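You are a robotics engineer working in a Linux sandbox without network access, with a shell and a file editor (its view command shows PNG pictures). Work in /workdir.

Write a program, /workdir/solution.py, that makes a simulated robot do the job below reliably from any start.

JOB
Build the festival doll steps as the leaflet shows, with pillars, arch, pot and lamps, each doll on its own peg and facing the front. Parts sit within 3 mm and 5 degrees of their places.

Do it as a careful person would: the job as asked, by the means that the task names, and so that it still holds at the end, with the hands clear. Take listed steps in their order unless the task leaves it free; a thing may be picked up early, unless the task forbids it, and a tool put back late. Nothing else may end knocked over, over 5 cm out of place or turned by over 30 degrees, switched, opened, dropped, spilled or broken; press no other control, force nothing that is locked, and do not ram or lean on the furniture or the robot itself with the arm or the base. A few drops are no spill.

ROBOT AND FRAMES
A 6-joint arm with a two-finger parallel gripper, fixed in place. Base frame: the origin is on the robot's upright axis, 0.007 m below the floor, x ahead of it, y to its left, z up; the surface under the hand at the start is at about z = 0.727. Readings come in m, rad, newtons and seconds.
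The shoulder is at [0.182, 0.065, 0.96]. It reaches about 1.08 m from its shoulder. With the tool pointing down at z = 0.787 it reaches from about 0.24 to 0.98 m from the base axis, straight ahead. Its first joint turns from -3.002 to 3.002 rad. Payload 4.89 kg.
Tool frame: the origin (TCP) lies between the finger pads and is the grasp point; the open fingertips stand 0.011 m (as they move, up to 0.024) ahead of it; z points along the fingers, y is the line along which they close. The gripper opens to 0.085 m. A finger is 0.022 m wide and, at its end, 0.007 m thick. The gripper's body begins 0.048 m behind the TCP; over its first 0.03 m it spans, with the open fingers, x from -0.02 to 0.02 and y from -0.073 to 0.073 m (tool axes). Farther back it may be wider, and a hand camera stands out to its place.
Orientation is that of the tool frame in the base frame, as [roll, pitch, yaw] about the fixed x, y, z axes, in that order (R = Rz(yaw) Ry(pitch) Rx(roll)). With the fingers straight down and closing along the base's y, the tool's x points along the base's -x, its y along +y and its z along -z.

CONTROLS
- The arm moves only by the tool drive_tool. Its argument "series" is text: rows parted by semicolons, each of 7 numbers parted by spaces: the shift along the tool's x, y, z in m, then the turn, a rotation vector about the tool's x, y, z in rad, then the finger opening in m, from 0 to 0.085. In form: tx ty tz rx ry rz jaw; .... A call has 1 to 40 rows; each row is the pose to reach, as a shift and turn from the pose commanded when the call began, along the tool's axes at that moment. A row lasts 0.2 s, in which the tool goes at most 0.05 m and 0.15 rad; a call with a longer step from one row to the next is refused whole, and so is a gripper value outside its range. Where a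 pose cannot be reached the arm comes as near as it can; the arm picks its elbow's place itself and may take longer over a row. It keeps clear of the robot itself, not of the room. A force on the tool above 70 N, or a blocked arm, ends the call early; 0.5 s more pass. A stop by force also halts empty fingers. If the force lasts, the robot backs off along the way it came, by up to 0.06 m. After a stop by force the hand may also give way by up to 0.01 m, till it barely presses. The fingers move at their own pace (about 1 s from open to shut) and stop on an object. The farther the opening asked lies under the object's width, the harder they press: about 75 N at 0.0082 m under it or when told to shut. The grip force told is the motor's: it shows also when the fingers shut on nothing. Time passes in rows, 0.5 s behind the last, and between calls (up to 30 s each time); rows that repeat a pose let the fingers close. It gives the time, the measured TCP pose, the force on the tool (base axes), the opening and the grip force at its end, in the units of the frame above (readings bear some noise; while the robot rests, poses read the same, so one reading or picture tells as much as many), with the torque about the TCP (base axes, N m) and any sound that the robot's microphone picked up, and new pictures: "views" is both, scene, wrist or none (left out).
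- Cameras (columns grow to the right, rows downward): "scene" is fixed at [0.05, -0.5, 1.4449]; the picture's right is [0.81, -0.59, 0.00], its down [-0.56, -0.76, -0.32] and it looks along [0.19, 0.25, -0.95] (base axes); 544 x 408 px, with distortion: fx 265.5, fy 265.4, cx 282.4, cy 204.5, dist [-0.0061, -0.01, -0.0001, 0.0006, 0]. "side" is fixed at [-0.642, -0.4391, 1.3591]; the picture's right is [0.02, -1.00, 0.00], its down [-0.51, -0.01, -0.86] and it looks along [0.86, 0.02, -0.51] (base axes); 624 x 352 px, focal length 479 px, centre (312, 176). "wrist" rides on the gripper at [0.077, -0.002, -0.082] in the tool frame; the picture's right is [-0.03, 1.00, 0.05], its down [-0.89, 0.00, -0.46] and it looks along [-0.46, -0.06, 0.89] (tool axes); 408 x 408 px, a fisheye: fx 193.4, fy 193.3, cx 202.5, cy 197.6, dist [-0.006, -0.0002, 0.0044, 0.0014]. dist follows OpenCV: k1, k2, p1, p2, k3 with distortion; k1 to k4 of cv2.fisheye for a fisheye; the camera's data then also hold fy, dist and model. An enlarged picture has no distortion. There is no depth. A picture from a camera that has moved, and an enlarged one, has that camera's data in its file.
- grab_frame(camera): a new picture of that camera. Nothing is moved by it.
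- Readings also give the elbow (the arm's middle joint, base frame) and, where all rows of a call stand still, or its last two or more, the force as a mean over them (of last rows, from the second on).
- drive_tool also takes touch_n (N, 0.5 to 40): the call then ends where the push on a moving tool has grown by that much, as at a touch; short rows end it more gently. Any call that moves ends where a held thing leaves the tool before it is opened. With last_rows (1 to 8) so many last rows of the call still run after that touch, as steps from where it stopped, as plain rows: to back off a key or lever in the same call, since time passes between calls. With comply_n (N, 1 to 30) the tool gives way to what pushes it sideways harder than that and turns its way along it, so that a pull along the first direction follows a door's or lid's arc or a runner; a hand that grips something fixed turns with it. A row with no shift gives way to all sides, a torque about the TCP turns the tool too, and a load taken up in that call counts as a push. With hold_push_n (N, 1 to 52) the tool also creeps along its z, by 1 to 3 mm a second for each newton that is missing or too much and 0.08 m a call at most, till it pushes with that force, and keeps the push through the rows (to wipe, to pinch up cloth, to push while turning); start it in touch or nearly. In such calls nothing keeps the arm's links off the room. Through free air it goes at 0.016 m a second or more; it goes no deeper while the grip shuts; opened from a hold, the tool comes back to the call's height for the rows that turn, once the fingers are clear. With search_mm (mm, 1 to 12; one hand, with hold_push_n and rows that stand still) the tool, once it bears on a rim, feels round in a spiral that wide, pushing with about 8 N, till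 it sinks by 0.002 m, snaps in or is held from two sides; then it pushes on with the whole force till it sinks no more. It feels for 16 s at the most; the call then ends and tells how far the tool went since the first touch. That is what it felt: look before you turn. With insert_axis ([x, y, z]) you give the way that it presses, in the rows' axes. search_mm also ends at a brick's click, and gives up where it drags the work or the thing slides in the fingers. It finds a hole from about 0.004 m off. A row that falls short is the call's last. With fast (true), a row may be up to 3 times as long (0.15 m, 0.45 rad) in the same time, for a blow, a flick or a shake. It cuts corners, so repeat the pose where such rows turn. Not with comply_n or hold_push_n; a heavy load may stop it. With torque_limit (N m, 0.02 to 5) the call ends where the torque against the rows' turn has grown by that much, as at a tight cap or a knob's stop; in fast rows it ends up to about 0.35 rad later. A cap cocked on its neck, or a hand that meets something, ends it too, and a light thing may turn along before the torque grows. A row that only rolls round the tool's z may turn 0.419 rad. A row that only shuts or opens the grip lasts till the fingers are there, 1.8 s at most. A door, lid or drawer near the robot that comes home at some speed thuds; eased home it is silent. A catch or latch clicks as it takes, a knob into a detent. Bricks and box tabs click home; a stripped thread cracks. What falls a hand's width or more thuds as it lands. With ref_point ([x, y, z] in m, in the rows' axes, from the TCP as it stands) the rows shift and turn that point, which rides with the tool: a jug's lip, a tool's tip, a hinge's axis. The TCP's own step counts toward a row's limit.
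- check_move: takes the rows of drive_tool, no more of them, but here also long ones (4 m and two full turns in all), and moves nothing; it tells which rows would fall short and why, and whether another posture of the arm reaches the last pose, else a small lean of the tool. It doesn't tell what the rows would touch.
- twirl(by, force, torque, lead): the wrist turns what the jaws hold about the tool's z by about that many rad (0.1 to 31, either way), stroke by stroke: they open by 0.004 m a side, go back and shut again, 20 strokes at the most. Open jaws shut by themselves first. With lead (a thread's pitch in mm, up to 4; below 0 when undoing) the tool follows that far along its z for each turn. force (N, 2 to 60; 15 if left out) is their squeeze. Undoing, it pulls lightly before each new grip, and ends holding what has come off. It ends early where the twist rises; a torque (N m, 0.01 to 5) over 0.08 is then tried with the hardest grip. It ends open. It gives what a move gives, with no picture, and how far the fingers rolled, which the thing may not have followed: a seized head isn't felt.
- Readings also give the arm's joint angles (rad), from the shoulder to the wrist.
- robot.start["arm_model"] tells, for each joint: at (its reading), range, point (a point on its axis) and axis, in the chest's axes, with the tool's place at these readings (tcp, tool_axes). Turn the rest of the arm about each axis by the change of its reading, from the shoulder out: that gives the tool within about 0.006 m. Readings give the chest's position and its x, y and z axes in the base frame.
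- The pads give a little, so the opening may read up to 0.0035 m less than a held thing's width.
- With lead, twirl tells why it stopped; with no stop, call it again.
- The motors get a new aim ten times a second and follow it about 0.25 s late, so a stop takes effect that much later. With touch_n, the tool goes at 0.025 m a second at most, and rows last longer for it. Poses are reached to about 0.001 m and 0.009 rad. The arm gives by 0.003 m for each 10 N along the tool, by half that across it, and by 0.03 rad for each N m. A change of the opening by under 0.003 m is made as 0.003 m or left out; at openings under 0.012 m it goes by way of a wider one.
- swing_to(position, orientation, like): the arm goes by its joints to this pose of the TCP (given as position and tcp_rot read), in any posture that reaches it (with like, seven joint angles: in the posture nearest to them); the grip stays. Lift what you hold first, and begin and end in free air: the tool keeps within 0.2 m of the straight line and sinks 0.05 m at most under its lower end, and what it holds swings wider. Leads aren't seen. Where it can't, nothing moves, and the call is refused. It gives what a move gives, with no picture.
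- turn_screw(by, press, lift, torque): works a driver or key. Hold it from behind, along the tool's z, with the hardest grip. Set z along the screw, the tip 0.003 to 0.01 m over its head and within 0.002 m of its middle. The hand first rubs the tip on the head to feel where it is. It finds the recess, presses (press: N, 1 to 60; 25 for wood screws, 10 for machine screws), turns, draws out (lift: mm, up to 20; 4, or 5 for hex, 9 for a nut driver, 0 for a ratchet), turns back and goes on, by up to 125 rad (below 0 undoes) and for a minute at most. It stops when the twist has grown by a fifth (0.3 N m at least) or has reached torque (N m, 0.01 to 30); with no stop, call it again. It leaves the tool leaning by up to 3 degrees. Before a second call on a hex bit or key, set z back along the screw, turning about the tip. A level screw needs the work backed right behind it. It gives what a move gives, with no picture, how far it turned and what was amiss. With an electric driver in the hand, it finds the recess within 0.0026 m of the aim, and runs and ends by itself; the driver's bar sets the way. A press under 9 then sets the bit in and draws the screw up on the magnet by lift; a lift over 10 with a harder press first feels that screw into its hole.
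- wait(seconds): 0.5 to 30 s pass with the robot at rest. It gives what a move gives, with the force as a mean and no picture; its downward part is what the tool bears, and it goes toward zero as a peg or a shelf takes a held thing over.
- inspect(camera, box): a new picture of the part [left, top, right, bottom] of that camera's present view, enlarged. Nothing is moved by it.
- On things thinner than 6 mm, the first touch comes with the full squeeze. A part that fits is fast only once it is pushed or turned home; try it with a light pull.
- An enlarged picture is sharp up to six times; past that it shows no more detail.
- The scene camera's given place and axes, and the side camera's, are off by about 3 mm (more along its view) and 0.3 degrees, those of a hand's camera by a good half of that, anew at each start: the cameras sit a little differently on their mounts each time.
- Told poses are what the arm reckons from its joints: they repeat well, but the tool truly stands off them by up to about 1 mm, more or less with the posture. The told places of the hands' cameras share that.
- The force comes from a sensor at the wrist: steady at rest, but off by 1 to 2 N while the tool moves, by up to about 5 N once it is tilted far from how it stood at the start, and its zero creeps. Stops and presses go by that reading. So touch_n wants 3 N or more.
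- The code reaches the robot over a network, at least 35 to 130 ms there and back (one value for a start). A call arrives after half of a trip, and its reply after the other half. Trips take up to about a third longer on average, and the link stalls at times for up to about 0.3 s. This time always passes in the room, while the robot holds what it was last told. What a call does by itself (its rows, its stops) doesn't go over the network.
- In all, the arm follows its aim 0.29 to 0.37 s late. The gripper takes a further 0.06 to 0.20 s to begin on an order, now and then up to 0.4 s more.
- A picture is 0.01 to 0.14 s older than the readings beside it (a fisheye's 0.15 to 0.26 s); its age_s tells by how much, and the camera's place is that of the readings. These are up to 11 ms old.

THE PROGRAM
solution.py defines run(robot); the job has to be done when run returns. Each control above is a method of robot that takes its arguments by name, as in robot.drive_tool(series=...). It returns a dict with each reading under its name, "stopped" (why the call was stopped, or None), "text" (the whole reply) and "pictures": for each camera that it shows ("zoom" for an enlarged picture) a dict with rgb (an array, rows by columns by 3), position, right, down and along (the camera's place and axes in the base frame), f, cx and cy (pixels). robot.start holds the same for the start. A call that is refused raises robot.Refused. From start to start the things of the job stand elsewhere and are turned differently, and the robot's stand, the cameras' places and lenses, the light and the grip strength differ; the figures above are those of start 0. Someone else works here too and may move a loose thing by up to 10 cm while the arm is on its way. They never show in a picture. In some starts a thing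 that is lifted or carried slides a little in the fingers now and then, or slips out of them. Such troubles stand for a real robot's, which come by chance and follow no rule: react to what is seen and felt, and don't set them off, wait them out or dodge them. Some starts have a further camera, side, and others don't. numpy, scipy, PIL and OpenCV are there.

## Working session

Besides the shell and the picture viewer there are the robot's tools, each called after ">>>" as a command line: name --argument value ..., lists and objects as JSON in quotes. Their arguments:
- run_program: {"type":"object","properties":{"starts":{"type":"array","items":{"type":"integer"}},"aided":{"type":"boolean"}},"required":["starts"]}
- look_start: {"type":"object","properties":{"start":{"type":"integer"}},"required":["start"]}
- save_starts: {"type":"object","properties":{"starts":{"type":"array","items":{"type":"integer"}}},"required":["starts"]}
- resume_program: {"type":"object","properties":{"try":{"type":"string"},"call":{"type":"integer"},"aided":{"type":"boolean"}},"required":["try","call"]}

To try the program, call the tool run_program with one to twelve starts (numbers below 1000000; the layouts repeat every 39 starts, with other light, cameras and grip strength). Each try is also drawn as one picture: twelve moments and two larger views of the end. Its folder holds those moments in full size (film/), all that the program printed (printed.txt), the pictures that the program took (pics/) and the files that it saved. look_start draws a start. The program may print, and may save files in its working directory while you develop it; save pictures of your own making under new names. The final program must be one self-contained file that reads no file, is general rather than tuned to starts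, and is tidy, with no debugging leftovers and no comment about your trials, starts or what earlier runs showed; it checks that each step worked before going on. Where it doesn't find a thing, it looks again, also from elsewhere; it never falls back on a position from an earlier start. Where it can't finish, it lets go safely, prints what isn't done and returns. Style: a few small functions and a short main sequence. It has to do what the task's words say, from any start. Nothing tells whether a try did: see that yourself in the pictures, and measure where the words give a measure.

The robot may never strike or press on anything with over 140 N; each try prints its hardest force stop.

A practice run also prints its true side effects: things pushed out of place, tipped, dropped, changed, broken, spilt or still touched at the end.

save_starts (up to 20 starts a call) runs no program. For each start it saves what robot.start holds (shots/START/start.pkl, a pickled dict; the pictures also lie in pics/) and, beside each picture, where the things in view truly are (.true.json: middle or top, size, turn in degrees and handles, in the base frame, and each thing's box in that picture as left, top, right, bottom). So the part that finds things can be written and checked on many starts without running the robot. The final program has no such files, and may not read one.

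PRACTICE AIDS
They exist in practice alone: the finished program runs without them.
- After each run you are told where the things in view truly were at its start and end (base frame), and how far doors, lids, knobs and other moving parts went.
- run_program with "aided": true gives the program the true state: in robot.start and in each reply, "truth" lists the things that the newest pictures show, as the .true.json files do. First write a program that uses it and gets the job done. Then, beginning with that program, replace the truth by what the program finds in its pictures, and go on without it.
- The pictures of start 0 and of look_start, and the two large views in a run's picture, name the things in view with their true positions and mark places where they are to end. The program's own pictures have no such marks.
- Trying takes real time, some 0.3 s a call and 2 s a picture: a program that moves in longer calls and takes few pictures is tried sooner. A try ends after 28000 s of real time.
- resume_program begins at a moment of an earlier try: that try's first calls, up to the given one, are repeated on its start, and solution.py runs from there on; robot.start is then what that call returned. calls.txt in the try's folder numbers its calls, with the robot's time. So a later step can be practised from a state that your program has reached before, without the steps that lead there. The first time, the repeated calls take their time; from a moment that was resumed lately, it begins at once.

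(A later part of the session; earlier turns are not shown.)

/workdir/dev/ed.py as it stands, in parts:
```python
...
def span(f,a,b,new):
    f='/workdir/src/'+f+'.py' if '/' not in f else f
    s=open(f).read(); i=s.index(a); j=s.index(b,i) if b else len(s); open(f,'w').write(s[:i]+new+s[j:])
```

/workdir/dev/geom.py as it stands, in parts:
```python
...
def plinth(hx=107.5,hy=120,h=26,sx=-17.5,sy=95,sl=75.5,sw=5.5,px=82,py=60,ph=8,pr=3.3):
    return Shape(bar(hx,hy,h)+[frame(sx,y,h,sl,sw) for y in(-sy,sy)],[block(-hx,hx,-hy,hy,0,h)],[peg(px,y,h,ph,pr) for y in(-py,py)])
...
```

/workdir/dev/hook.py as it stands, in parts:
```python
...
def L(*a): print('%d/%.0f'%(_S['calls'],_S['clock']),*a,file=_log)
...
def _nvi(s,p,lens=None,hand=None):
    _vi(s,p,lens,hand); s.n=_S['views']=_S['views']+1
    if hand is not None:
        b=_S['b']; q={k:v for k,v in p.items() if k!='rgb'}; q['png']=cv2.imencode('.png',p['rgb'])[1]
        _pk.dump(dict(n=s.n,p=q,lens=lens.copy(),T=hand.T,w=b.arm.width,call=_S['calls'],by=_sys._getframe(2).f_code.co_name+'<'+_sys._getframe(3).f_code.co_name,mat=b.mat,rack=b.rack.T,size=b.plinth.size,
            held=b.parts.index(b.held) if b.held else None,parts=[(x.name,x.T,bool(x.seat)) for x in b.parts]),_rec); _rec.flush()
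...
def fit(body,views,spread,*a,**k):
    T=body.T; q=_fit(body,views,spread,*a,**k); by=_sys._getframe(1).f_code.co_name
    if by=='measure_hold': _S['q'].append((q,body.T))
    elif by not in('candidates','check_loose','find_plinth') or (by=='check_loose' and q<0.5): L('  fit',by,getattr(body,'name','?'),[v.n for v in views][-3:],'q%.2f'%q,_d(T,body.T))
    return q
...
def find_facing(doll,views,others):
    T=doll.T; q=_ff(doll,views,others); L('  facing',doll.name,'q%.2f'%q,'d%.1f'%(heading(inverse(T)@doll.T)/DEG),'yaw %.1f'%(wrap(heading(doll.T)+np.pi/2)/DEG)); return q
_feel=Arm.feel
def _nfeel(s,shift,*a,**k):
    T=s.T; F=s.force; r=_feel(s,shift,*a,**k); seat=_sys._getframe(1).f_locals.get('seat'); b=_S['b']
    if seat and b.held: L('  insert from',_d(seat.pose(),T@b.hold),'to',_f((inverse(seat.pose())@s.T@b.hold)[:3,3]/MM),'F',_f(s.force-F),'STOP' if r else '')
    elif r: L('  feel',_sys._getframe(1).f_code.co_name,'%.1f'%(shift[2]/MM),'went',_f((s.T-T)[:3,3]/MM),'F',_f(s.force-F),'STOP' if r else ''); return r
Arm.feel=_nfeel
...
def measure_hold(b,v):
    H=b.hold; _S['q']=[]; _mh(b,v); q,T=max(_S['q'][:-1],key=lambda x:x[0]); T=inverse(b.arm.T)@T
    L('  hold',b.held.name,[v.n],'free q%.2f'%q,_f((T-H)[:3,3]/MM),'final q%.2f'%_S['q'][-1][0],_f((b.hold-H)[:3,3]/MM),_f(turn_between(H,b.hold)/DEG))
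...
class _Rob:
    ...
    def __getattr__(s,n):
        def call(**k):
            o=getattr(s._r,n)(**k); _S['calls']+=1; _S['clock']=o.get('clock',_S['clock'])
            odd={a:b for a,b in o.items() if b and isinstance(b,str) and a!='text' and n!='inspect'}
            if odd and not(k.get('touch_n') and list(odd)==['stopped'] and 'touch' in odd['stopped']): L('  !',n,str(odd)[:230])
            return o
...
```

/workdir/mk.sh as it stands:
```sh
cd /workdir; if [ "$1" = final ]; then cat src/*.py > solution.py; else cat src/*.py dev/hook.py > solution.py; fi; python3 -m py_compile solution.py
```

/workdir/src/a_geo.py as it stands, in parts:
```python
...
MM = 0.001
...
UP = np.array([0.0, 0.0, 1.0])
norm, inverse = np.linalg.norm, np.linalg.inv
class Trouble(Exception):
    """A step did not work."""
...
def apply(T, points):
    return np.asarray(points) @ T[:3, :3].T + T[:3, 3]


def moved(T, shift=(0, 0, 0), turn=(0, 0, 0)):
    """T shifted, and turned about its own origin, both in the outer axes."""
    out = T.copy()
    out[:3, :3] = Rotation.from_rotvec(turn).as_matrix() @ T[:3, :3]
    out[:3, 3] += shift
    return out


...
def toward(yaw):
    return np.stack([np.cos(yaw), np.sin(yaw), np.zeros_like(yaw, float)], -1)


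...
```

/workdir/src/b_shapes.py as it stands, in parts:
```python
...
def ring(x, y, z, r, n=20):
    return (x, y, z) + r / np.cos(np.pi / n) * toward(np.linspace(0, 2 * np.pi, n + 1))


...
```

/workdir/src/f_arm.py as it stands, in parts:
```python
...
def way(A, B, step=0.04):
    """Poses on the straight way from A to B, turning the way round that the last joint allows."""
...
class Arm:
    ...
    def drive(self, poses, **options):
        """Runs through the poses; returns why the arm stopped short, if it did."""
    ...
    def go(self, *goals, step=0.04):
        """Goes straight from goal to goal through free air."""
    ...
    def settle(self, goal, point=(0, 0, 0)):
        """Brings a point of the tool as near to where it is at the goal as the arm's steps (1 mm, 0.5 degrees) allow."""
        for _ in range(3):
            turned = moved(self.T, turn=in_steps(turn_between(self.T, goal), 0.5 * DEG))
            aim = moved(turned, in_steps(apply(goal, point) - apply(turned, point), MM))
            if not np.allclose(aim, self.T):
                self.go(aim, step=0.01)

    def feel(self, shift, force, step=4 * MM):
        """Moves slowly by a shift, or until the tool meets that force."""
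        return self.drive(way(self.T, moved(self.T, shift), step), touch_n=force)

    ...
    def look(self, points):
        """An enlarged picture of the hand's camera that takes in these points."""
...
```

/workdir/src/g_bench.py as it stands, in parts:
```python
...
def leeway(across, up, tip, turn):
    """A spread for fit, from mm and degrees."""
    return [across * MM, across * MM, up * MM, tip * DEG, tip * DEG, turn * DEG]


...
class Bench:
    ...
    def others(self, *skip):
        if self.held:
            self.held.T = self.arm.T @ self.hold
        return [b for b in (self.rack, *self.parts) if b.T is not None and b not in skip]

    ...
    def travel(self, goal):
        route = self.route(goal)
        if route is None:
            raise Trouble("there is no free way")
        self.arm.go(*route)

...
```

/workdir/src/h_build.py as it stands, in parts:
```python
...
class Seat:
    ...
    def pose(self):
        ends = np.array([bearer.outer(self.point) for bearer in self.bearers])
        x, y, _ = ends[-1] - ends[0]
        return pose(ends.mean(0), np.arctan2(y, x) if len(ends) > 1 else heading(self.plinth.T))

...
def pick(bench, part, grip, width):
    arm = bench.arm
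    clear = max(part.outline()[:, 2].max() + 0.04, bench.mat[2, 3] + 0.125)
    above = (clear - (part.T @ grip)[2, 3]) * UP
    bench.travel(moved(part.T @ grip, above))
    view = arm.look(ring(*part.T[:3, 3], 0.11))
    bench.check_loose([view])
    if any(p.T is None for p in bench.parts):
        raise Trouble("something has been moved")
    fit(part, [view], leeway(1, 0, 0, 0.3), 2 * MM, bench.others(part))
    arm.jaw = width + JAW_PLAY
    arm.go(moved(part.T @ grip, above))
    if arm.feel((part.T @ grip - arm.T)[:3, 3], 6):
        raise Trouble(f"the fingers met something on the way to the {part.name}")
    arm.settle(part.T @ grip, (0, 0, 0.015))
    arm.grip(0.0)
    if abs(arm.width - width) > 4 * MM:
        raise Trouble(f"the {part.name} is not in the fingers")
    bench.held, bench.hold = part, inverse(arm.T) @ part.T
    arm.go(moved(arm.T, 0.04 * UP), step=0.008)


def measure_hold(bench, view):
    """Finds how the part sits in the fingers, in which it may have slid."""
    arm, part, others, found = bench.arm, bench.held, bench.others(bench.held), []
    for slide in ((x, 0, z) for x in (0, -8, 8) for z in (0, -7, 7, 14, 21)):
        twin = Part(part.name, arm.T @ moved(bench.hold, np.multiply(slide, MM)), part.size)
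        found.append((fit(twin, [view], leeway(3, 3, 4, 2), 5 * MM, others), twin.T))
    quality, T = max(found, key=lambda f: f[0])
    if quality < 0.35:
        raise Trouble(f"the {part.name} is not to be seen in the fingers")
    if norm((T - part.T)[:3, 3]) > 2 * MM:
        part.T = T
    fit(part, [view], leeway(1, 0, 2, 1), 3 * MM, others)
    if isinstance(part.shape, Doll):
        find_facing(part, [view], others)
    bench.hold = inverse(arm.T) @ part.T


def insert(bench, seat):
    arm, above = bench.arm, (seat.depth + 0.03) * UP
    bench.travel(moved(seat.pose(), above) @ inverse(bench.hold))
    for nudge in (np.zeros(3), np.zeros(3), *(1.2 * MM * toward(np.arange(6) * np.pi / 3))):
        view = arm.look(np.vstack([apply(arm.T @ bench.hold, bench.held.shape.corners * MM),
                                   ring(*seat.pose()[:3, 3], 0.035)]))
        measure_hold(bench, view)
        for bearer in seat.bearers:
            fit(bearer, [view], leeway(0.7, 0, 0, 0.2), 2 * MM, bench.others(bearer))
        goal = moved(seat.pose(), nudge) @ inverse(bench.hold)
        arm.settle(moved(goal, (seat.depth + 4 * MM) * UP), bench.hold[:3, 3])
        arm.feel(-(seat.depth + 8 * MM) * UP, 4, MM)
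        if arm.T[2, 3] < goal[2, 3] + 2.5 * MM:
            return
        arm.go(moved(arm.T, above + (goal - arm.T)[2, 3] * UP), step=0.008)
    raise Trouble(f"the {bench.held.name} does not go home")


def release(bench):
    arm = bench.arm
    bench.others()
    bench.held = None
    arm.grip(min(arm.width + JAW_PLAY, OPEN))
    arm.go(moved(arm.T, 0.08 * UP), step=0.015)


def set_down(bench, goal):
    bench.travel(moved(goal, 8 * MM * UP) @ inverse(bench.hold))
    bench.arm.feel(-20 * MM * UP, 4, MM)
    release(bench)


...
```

```bash
cd /workdir && cat > /tmp/e.py <<'EOF'
from dev.ed import *
sub('h_build','''    if isinstance(part.shape, Doll):
        find_facing(part, [view], others)
''','')
span('h_build','def insert(','def release(','''def insert(bench, seat):
    """Lowers the held part a little in front of its seat, clear of the step behind, then onto the seat."""
    arm, front = bench.arm, 3 * MM * bench.plinth.T[:3, 0]
    low, high = (seat.depth + 4 * MM) * UP, (seat.depth + 0.03) * UP
    bench.travel(moved(seat.pose(), high + front) @ inverse(bench.hold))
    for nudge in (np.zeros(3), np.zeros(3), *(1.2 * MM * toward(np.arange(6) * np.pi / 3))):
        view = arm.look(np.vstack([apply(arm.T @ bench.hold, bench.held.shape.corners * MM),
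                                   ring(*seat.pose()[:3, 3], 0.035)]))
        measure_hold(bench, view)
        for bearer in seat.bearers:
            fit(bearer, [view], leeway(0.7, 0, 0, 0.2), 2 * MM, bench.others(bearer))
        goal = moved(seat.pose(), nudge) @ inverse(bench.hold)
        if not arm.feel(moved(goal, low + front), 6):
            arm.settle(moved(goal, low), bench.hold[:3, 3])
            arm.feel(moved(arm.T, -low - 4 * MM * UP), 4, MM)
            if arm.T[2, 3] < goal[2, 3] + 2.5 * MM:
                return
        arm.go(moved(arm.T, (goal - arm.T)[2, 3] * UP + high), moved(goal, high + front), step=0.008)
    raise Trouble(f"the {bench.held.name} does not go home")


''')
sub('f_arm','''    def feel(self, shift, force, step=4 * MM):
        """Moves slowly by a shift, or until the tool meets that force."""
        return self.drive(way(self.T, moved(self.T, shift), step), touch_n=force)''','''    def feel(self, goal, force, step=4 * MM):
        """Moves slowly to the goal, or until the tool meets that force."""
        return self.drive(way(self.T, goal, step), touch_n=force)''')
sub('h_build','arm.feel((part.T @ grip - arm.T)[:3, 3], 6)','arm.feel(part.T @ grip, 6)')
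sub('h_build','bench.arm.feel(-20 * MM * UP, 4, MM)','bench.arm.feel(moved(bench.arm.T, -20 * MM * UP), 4, MM)')
h='/workdir/dev/hook.py'
sub(h,'''def _nfeel(s,shift,*a,**k):
    T=s.T; F=s.force; r=_feel(s,shift,*a,**k);''','''def _nfeel(s,goal,*a,**k):
    T=s.T; F=s.force; r=_feel(s,goal,*a,**k); shift=(goal-T)[:3,3];''')
sub(h,"if seat and b.held: L(","if seat and b.held and (r or len(a)>1): L(")
sub(h,"'STOP' if r else ''); return r","'STOP' if r else '')\n    return r")
sub(h,"'touch' in odd['stopped']","'as much as was asked' in odd['stopped']")
EOF
python3 /tmp/e.py 2>&1 || PYTHONPATH=. python3 /tmp/e.py; sh mk.sh; grep -n "_nfeel" -A5 dev/hook.py | head -12
```

```text
28:def _nfeel(s,goal,*a,**k):
29-    T=s.T; F=s.force; r=_feel(s,goal,*a,**k); shift=(goal-T)[:3,3]; seat=_sys._getframe(1).f_locals.get('seat'); b=_S['b']
30-    if seat and b.held and (r or len(a)>1): L('  insert from',_d(seat.pose(),T@b.hold),'to',_f((inverse(seat.pose())@s.T@b.hold)[:3,3]/MM),'F',_f(s.force-F),'STOP' if r else '')
31-    elif r: L('  feel',_sys._getframe(1).f_code.co_name,'%.1f'%(shift[2]/MM),'went',_f((s.T-T)[:3,3]/MM),'F',_f(s.force-F),'STOP' if r else '')
32-    return r
33:Arm.feel=_nfeel
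34-_holds=Seat.holds
35-def _nholds(s,p):
36-    r=_holds(s,p)
37-    if norm((s.pose()-p.T)[:3,3])<0.03: L('SEATED' if r else 'NOT SEATED',p.name,_f((inverse(s.pose())@p.T)[:3,3]/MM),'tilt %.1f'%(tilt(p.T)/DEG),'turn %.1f'%(heading(inverse(s.pose())@p.T)/DEG))
38-    return r
```

```bash
cd /workdir && cat > /tmp/e.py <<'EOF'
from dev.ed import *
h='/workdir/dev/hook.py'
sub(h,"_S['clock']=o.get('clock',_S['clock'])","_S['clock']=o.get('clock',_S['clock']); _S['truth']=o.get('truth')")
sub(h,"call=_S['calls'],","call=_S['calls'],truth=_S.get('truth'),")
EOF
PYTHONPATH=. python3 /tmp/e.py; sh mk.sh
```

```text
(no output)
```

>>> run_program --starts '[9,16,1,35,0,17]' --aided true

```text
start 9: the program ran to its end; ended at 1040 s after 633 calls; force stops 0; side effects: golu lamp1 is still touched; picture: runs/019_start9/film.png
truly, at the start (base frame, m): doll steps plinth middle [0.435, -0.338, 0.733], turned -135.0 degrees; white stepped side middle [0.58, -0.268, 0.791], turned 43.0 degrees; white stepped side middle [0.614, -0.236, 0.791], turned 43.0 degrees; red tread middle [0.118, -0.451, 0.736], turned 46.0 degrees; red tread middle [0.217, -0.455, 0.736], turned 49.0 degrees; red tread middle [0.241, -0.533, 0.736], turned 39.0 degrees; gold pillar middle [0.477, -0.172, 0.766], turned 35.0 degrees; gold pillar middle [0.487, -0.116, 0.766], turned -126.0 degrees; green arch middle [0.322, -0.572, 0.742], turned 61.0 degrees; white doll middle [0.6, 0.02, 0.744], turned 152.0 degrees; orange doll middle [0.53, -0.021, 0.746], turned 121.0 degrees; purple doll middle [0.723, -0.178, 0.744], turned 88.0 degrees; blue doll middle [0.606, -0.174, 0.748], turned 72.0 degrees; pink doll middle [0.681, -0.213, 0.747], turned -157.0 degrees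; yellow doll middle [0.593, -0.063, 0.748], turned -117.0 degrees; red doll middle [0.682, -0.147, 0.752], turned 163.0 degrees
truly, at the end (base frame, m): doll steps plinth middle [0.434, -0.337, 0.733], turned -135.0 degrees; white stepped side middle [0.51, -0.286, 0.797], turned -136.0 degrees; white stepped side middle [0.382, -0.412, 0.797], turned -135.0 degrees; red tread middle [0.446, -0.349, 0.812], turned 44.0 degrees; red tread middle [0.48, -0.383, 0.849], turned 44.0 degrees; red tread middle [0.413, -0.316, 0.774], turned 44.0 degrees; gold pillar middle [0.543, -0.32, 0.896], turned 26.0 degrees; gold pillar middle [0.415, -0.445, 0.896], turned -155.0 degrees; green arch middle [0.479, -0.382, 0.955], turned 45.0 degrees; white doll middle [0.451, -0.28, 0.798], turned -136.0 degrees; orange doll middle [0.413, -0.315, 0.801], turned -137.0 degrees; purple doll middle [0.376, -0.352, 0.798], turned -136.0 degrees; blue doll middle [0.483, -0.313, 0.841], turned -137.0 degrees; pink doll middle [0.446, -0.348, 0.84], turned -135.0 degrees; yellow doll middle [0.409, -0.384, 0.841], turned -136.0 degrees; red doll middle [0.516, -0.346, 0.882], turned -134.0 degrees
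Trying again: the lamp does not go home
Not finished: the lamp does not go home. Not in place: lamp, lamp
real 1161 s, cpu 65 s, 131 views

start 16: the program ran to its end; ended at 1361 s after 811 calls; force stops 0; side effects: golu lamp1 is still touched; picture: runs/019_start16/film.png
truly, at the start (base frame, m): doll steps plinth middle [0.429, 0.034, 0.74], turned -87.0 degrees; white stepped side middle [0.476, 0.189, 0.8], turned 87.0 degrees; white stepped side middle [0.478, 0.238, 0.8], turned 87.0 degrees; red tread middle [0.256, -0.233, 0.743], turned 87.0 degrees; red tread middle [0.337, -0.254, 0.743], turned 89.0 degrees; red tread middle [0.427, -0.232, 0.743], turned 95.0 degrees; gold pillar middle [0.327, 0.171, 0.774], turned -99.0 degrees; gold pillar middle [0.286, 0.23, 0.774], turned -115.0 degrees; green arch middle [0.521, -0.226, 0.749], turned 82.0 degrees; orange doll middle [0.303, 0.396, 0.754], turned 32.0 degrees; purple doll middle [0.521, 0.362, 0.751], turned -44.0 degrees; blue doll middle [0.36, 0.361, 0.756], turned -51.0 degrees; pink doll middle [0.278, 0.333, 0.755], turned 57.0 degrees; yellow doll middle [0.433, 0.366, 0.756], turned 117.0 degrees; red doll middle [0.37, 0.308, 0.76], turned -102.0 degrees; silver toy pot middle [0.349, 0.412, 0.757], turned 9.0 degrees
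truly, at the end (base frame, m): doll steps plinth middle [0.429, 0.033, 0.74], turned -87.0 degrees; white stepped side middle [0.451, -0.059, 0.806], turned -87.0 degrees; white stepped side middle [0.442, 0.127, 0.806], turned -87.0 degrees; red tread middle [0.496, 0.037, 0.861], turned 93.0 degrees; red tread middle [0.447, 0.034, 0.822], turned 93.0 degrees; red tread middle [0.398, 0.031, 0.783], turned 93.0 degrees; gold pillar middle [0.5, -0.057, 0.91], turned -135.0 degrees; gold pillar middle [0.491, 0.13, 0.91], turned -130.0 degrees; green arch middle [0.496, 0.036, 0.971], turned 93.0 degrees; white doll middle [0.396, 0.085, 0.808], turned -88.0 degrees; orange doll middle [0.398, 0.031, 0.811], turned -88.0 degrees; purple doll middle [0.401, -0.023, 0.808], turned -88.0 degrees; blue doll middle [0.445, 0.087, 0.852], turned -88.0 degrees; pink doll middle [0.447, 0.033, 0.851], turned -87.0 degrees; yellow doll middle [0.45, -0.02, 0.852], turned -89.0 degrees; red doll middle [0.494, 0.091, 0.895], turned -87.0 degrees
Trying again: the lamp does not go home
Not finished: the lamp does not go home. Not in place: lamp, lamp
real 1516 s, cpu 76 s, 159 views

start 1: the program ran to its end; ended at 1343 s after 801 calls; force stops 0; side effects: golu lamp1 is still touched; picture: runs/019_start1/film.png
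truly, at the start (base frame, m): doll steps plinth middle [0.374, -0.338, 0.748], turned 42.0 degrees; white stepped side middle [0.51, -0.246, 0.805], turned 40.0 degrees; white stepped side middle [0.545, -0.216, 0.805], turned 40.0 degrees; red tread middle [0.067, -0.371, 0.751], turned -139.0 degrees; red tread middle [0.136, -0.412, 0.751], turned 36.0 degrees; red tread middle [0.171, -0.487, 0.751], turned 46.0 degrees; gold pillar middle [0.403, -0.129, 0.78], turned -34.0 degrees; gold pillar middle [0.421, -0.07, 0.78], turned -166.0 degrees; green arch middle [0.203, -0.546, 0.757], turned 35.0 degrees; white doll middle [0.656, -0.105, 0.758], turned -176.0 degrees; orange doll middle [0.659, -0.172, 0.761], turned -157.0 degrees; purple doll middle [0.569, -0.175, 0.758], turned 113.0 degrees; blue doll middle [0.614, -0.114, 0.763], turned -126.0 degrees; pink doll middle [0.549, 0.013, 0.762], turned 131.0 degrees; yellow doll middle [0.509, -0.027, 0.763], turned -132.0 degrees; red doll middle [0.595, -0.228, 0.767], turned 176.0 degrees
truly, at the end (base frame, m): doll steps plinth middle [0.374, -0.338, 0.748], turned 42.0 degrees; white stepped side middle [0.427, -0.266, 0.811], turned 42.0 degrees; white stepped side middle [0.298, -0.385, 0.811], turned 42.0 degrees; red tread middle [0.331, -0.292, 0.862], turned -138.0 degrees; red tread middle [0.362, -0.325, 0.825], turned 42.0 degrees; red tread middle [0.393, -0.359, 0.788], turned 42.0 degrees; gold pillar middle [0.266, -0.35, 0.908], turned -73.0 degrees; gold pillar middle [0.397, -0.232, 0.908], turned 164.0 degrees; green arch middle [0.332, -0.291, 0.966], turned 42.0 degrees; white doll middle [0.355, -0.394, 0.812], turned 40.0 degrees; orange doll middle [0.393, -0.359,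 0.815], turned 43.0 degrees; purple doll middle [0.431, -0.325, 0.812], turned 42.0 degrees; blue doll middle [0.325, -0.358, 0.854], turned 44.0 degrees; pink doll middle [0.362, -0.324, 0.853], turned 43.0 degrees; yellow doll middle [0.399, -0.29, 0.854], turned 41.0 degrees; red doll middle [0.293, -0.326, 0.895], turned 41.0 degrees
Trying again: the lamp does not go home
Not finished: the lamp does not go home. Not in place: lamp, lamp
real 1477 s, cpu 73 s, 153 views

start 35: the program ran to its end; ended at 715 s after 444 calls; force stops 0; side effects: golu arch is still touched; picture: runs/019_start35/film.png
truly, at the start (base frame, m): doll steps plinth middle [0.426, -0.361, 0.734], turned -45.0 degrees; white stepped side middle [0.545, -0.267, 0.792], turned 49.0 degrees; white stepped side middle [0.575, -0.232, 0.792], turned 49.0 degrees; red tread middle [0.116, -0.45, 0.738], turned 54.0 degrees; red tread middle [0.183, -0.511, 0.738], turned 52.0 degrees; red tread middle [0.242, -0.547, 0.738], turned 49.0 degrees; gold pillar middle [0.406, -0.172, 0.767], turned -23.0 degrees; gold pillar middle [0.456, -0.108, 0.767], turned 169.0 degrees; green arch middle [0.297, -0.615, 0.743], turned -109.0 degrees; white doll middle [0.578, -0.164, 0.745], turned 67.0 degrees; orange doll middle [0.693, -0.169, 0.747], turned -95.0 degrees; purple doll middle [0.634, -0.092, 0.745], turned -145.0 degrees; blue doll middle [0.624, -0.155, 0.749], turned 58.0 degrees; pink doll middle [0.519, 0.027, 0.748], turned -23.0 degrees; yellow doll middle [0.646, -0.232, 0.749], turned 51.0 degrees; red doll middle [0.473, -0.027, 0.753], turned 98.0 degrees
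truly, at the end (base frame, m): doll steps plinth middle [0.426, -0.361, 0.734], turned -45.0 degrees; white stepped side middle [0.376, -0.287, 0.797], turned -45.0 degrees; white stepped side middle [0.501, -0.412, 0.797], turned -45.0 degrees; red tread middle [0.438, -0.349, 0.812], turned 135.0 degrees; red tread middle [0.472, -0.317, 0.849], turned 135.0 degrees; red tread middle [0.405, -0.382, 0.775], turned 135.0 degrees; gold pillar middle [0.534, -0.379, 0.896], turned -28.0 degrees; gold pillar middle [0.409, -0.254, 0.896], turned 144.0 degrees; green arch middle [0.47, -0.32, 0.989], turned -46.0 degrees; white doll middle [0.578, -0.164, 0.745], turned 67.0 degrees; orange doll middle [0.693, -0.169, 0.747], turned -95.0 degrees; purple doll middle [0.634, -0.092, 0.745], turned -145.0 degrees; blue doll middle [0.624, -0.155, 0.749], turned 58.0 degrees; pink doll middle [0.519, 0.027, 0.748], turned -23.0 degrees; yellow doll middle [0.646, -0.232, 0.749], turned 51.0 degrees; red doll middle [0.436, -0.281, 0.882], turned -45.0 degrees
Trying again: the arch does not go home
Not finished: the arch does not go home. Not in place: arch, lamp, lamp, blue, yellow, pink, orange, white, purple
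real 852 s, cpu 57 s, 94 views

start 0: the program ran to its end; ended at 1116 s after 716 calls; force stops 0; side effects: golu lamp1 is still touched; picture: runs/019_start0/film.png
truly, at the start (base frame, m): doll steps plinth middle [0.28, -0.407, 0.748], turned -137.0 degrees; white stepped side middle [0.415, -0.337, 0.805], turned 41.0 degrees; white stepped side middle [0.45, -0.307, 0.805], turned 41.0 degrees; red tread middle [-0.026, -0.464, 0.751], turned 34.0 degrees; red tread middle [0.045, -0.508, 0.751], turned 38.0 degrees; red tread middle [0.062, -0.572, 0.751], turned 38.0 degrees; gold pillar middle [0.325, -0.237, 0.781], turned -53.0 degrees; gold pillar middle [0.346, -0.172, 0.781], turned 162.0 degrees; green arch middle [0.15, -0.618, 0.757], turned -160.0 degrees; white doll middle [0.502, -0.132, 0.758], turned 115.0 degrees; orange doll middle [0.529, -0.169, 0.761], turned -24.0 degrees; purple doll middle [0.557, -0.283, 0.758], turned -154.0 degrees; blue doll middle [0.337, -0.134, 0.763], turned 67.0 degrees; pink doll middle [0.389, -0.081, 0.762], turned 27.0 degrees; yellow doll middle [0.526, -0.216, 0.763], turned 94.0 degrees; red doll middle [0.525, -0.329, 0.767], turned -129.0 degrees
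truly, at the end (base frame, m): doll steps plinth middle [0.28, -0.407, 0.748], turned -137.0 degrees; white stepped side middle [0.355, -0.358, 0.811], turned -137.0 degrees; white stepped side middle [0.227, -0.48, 0.811], turned -137.0 degrees; red tread middle [0.26, -0.385, 0.788], turned 43.0 degrees; red tread middle [0.292, -0.419, 0.826], turned 43.0 degrees; red tread middle [0.323, -0.454, 0.863], turned 43.0 degrees; gold pillar middle [0.259, -0.513, 0.909], turned -71.0 degrees; gold pillar middle [0.387, -0.393, 0.909], turned 153.0 degrees; green arch middle [0.323, -0.453, 0.967], turned -137.0 degrees; white doll middle [0.298, -0.35, 0.812], turned -136.0 degrees; orange doll middle [0.26, -0.385, 0.815], turned -138.0 degrees; purple doll middle [0.224, -0.421, 0.812], turned -135.0 degrees; blue doll middle [0.33, -0.384, 0.854], turned -135.0 degrees; pink doll middle [0.292, -0.419, 0.853], turned -140.0 degrees; yellow doll middle [0.256, -0.454, 0.854], turned -136.0 degrees; red doll middle [0.361, -0.419, 0.895], turned -137.0 degrees
Trying again: the lamp does not go home
Not finished: the lamp does not go home. Not in place: lamp, lamp
real 1255 s, cpu 72 s, 140 views

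start 17: the program ran to its end; ended at 1190 s after 750 calls; force stops 0; side effects: golu lamp0 is still touched; picture: runs/019_start17/film.png
truly, at the start (base frame, m): doll steps plinth middle [0.37, -0.313, 0.734], turned -134.0 degrees; white stepped side middle [0.532, -0.253, 0.792], turned 42.0 degrees; white stepped side middle [0.567, -0.222, 0.792], turned 42.0 degrees; red tread middle [0.042, -0.43, 0.737], turned -149.0 degrees; red tread middle [0.156, -0.438, 0.737], turned 41.0 degrees; red tread middle [0.194, -0.495, 0.737], turned 42.0 degrees; gold pillar middle [0.406, -0.136, 0.767], turned 7.0 degrees; gold pillar middle [0.454, -0.103, 0.767], turned 2.0 degrees; green arch middle [0.179, -0.589, 0.743], turned -161.0 degrees; white doll middle [0.566, 0.0, 0.744], turned -99.0 degrees; orange doll middle [0.519, -0.018, 0.747], turned -140.0 degrees; purple doll middle [0.647, -0.087, 0.744], turned 157.0 degrees; blue doll middle [0.632, -0.22, 0.749], turned -22.0 degrees; pink doll middle [0.561, -0.163, 0.748], turned 43.0 degrees; yellow doll middle [0.48, -0.025, 0.749], turned 151.0 degrees; red doll middle [0.607, -0.114, 0.753], turned -67.0 degrees
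truly, at the end (base frame, m): doll steps plinth middle [0.37, -0.313, 0.734], turned -134.0 degrees; white stepped side middle [0.321, -0.39, 0.798], turned -134.0 degrees; white stepped side middle [0.444, -0.26, 0.798], turned -134.0 degrees; red tread middle [0.417, -0.357, 0.85], turned -134.0 degrees; red tread middle [0.349, -0.293, 0.775], turned 46.0 degrees; red tread middle [0.382, -0.325, 0.813], turned 46.0 degrees; gold pillar middle [0.478, -0.293, 0.897], turned -3.0 degrees; gold pillar middle [0.355, -0.422, 0.897], turned -34.0 degrees; green arch middle [0.417, -0.358, 0.955], turned -134.0 degrees; white doll middle [0.385, -0.256, 0.799], turned -135.0 degrees; orange doll middle [0.349, -0.292, 0.802], turned -133.0 degrees; purple doll middle [0.313, -0.33, 0.799], turned -133.0 degrees; blue doll middle [0.418, -0.288, 0.841], turned -134.0 degrees; pink doll middle [0.382, -0.325, 0.84], turned -134.0 degrees; yellow doll middle [0.346, -0.362, 0.841], turned -136.0 degrees; red doll middle [0.453, -0.32, 0.883], turned -133.0 degrees
Trying again: the lamp does not go home
Not finished: the lamp does not go home. Not in place: lamp, lamp
real 1333 s, cpu 74 s, 146 views
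```

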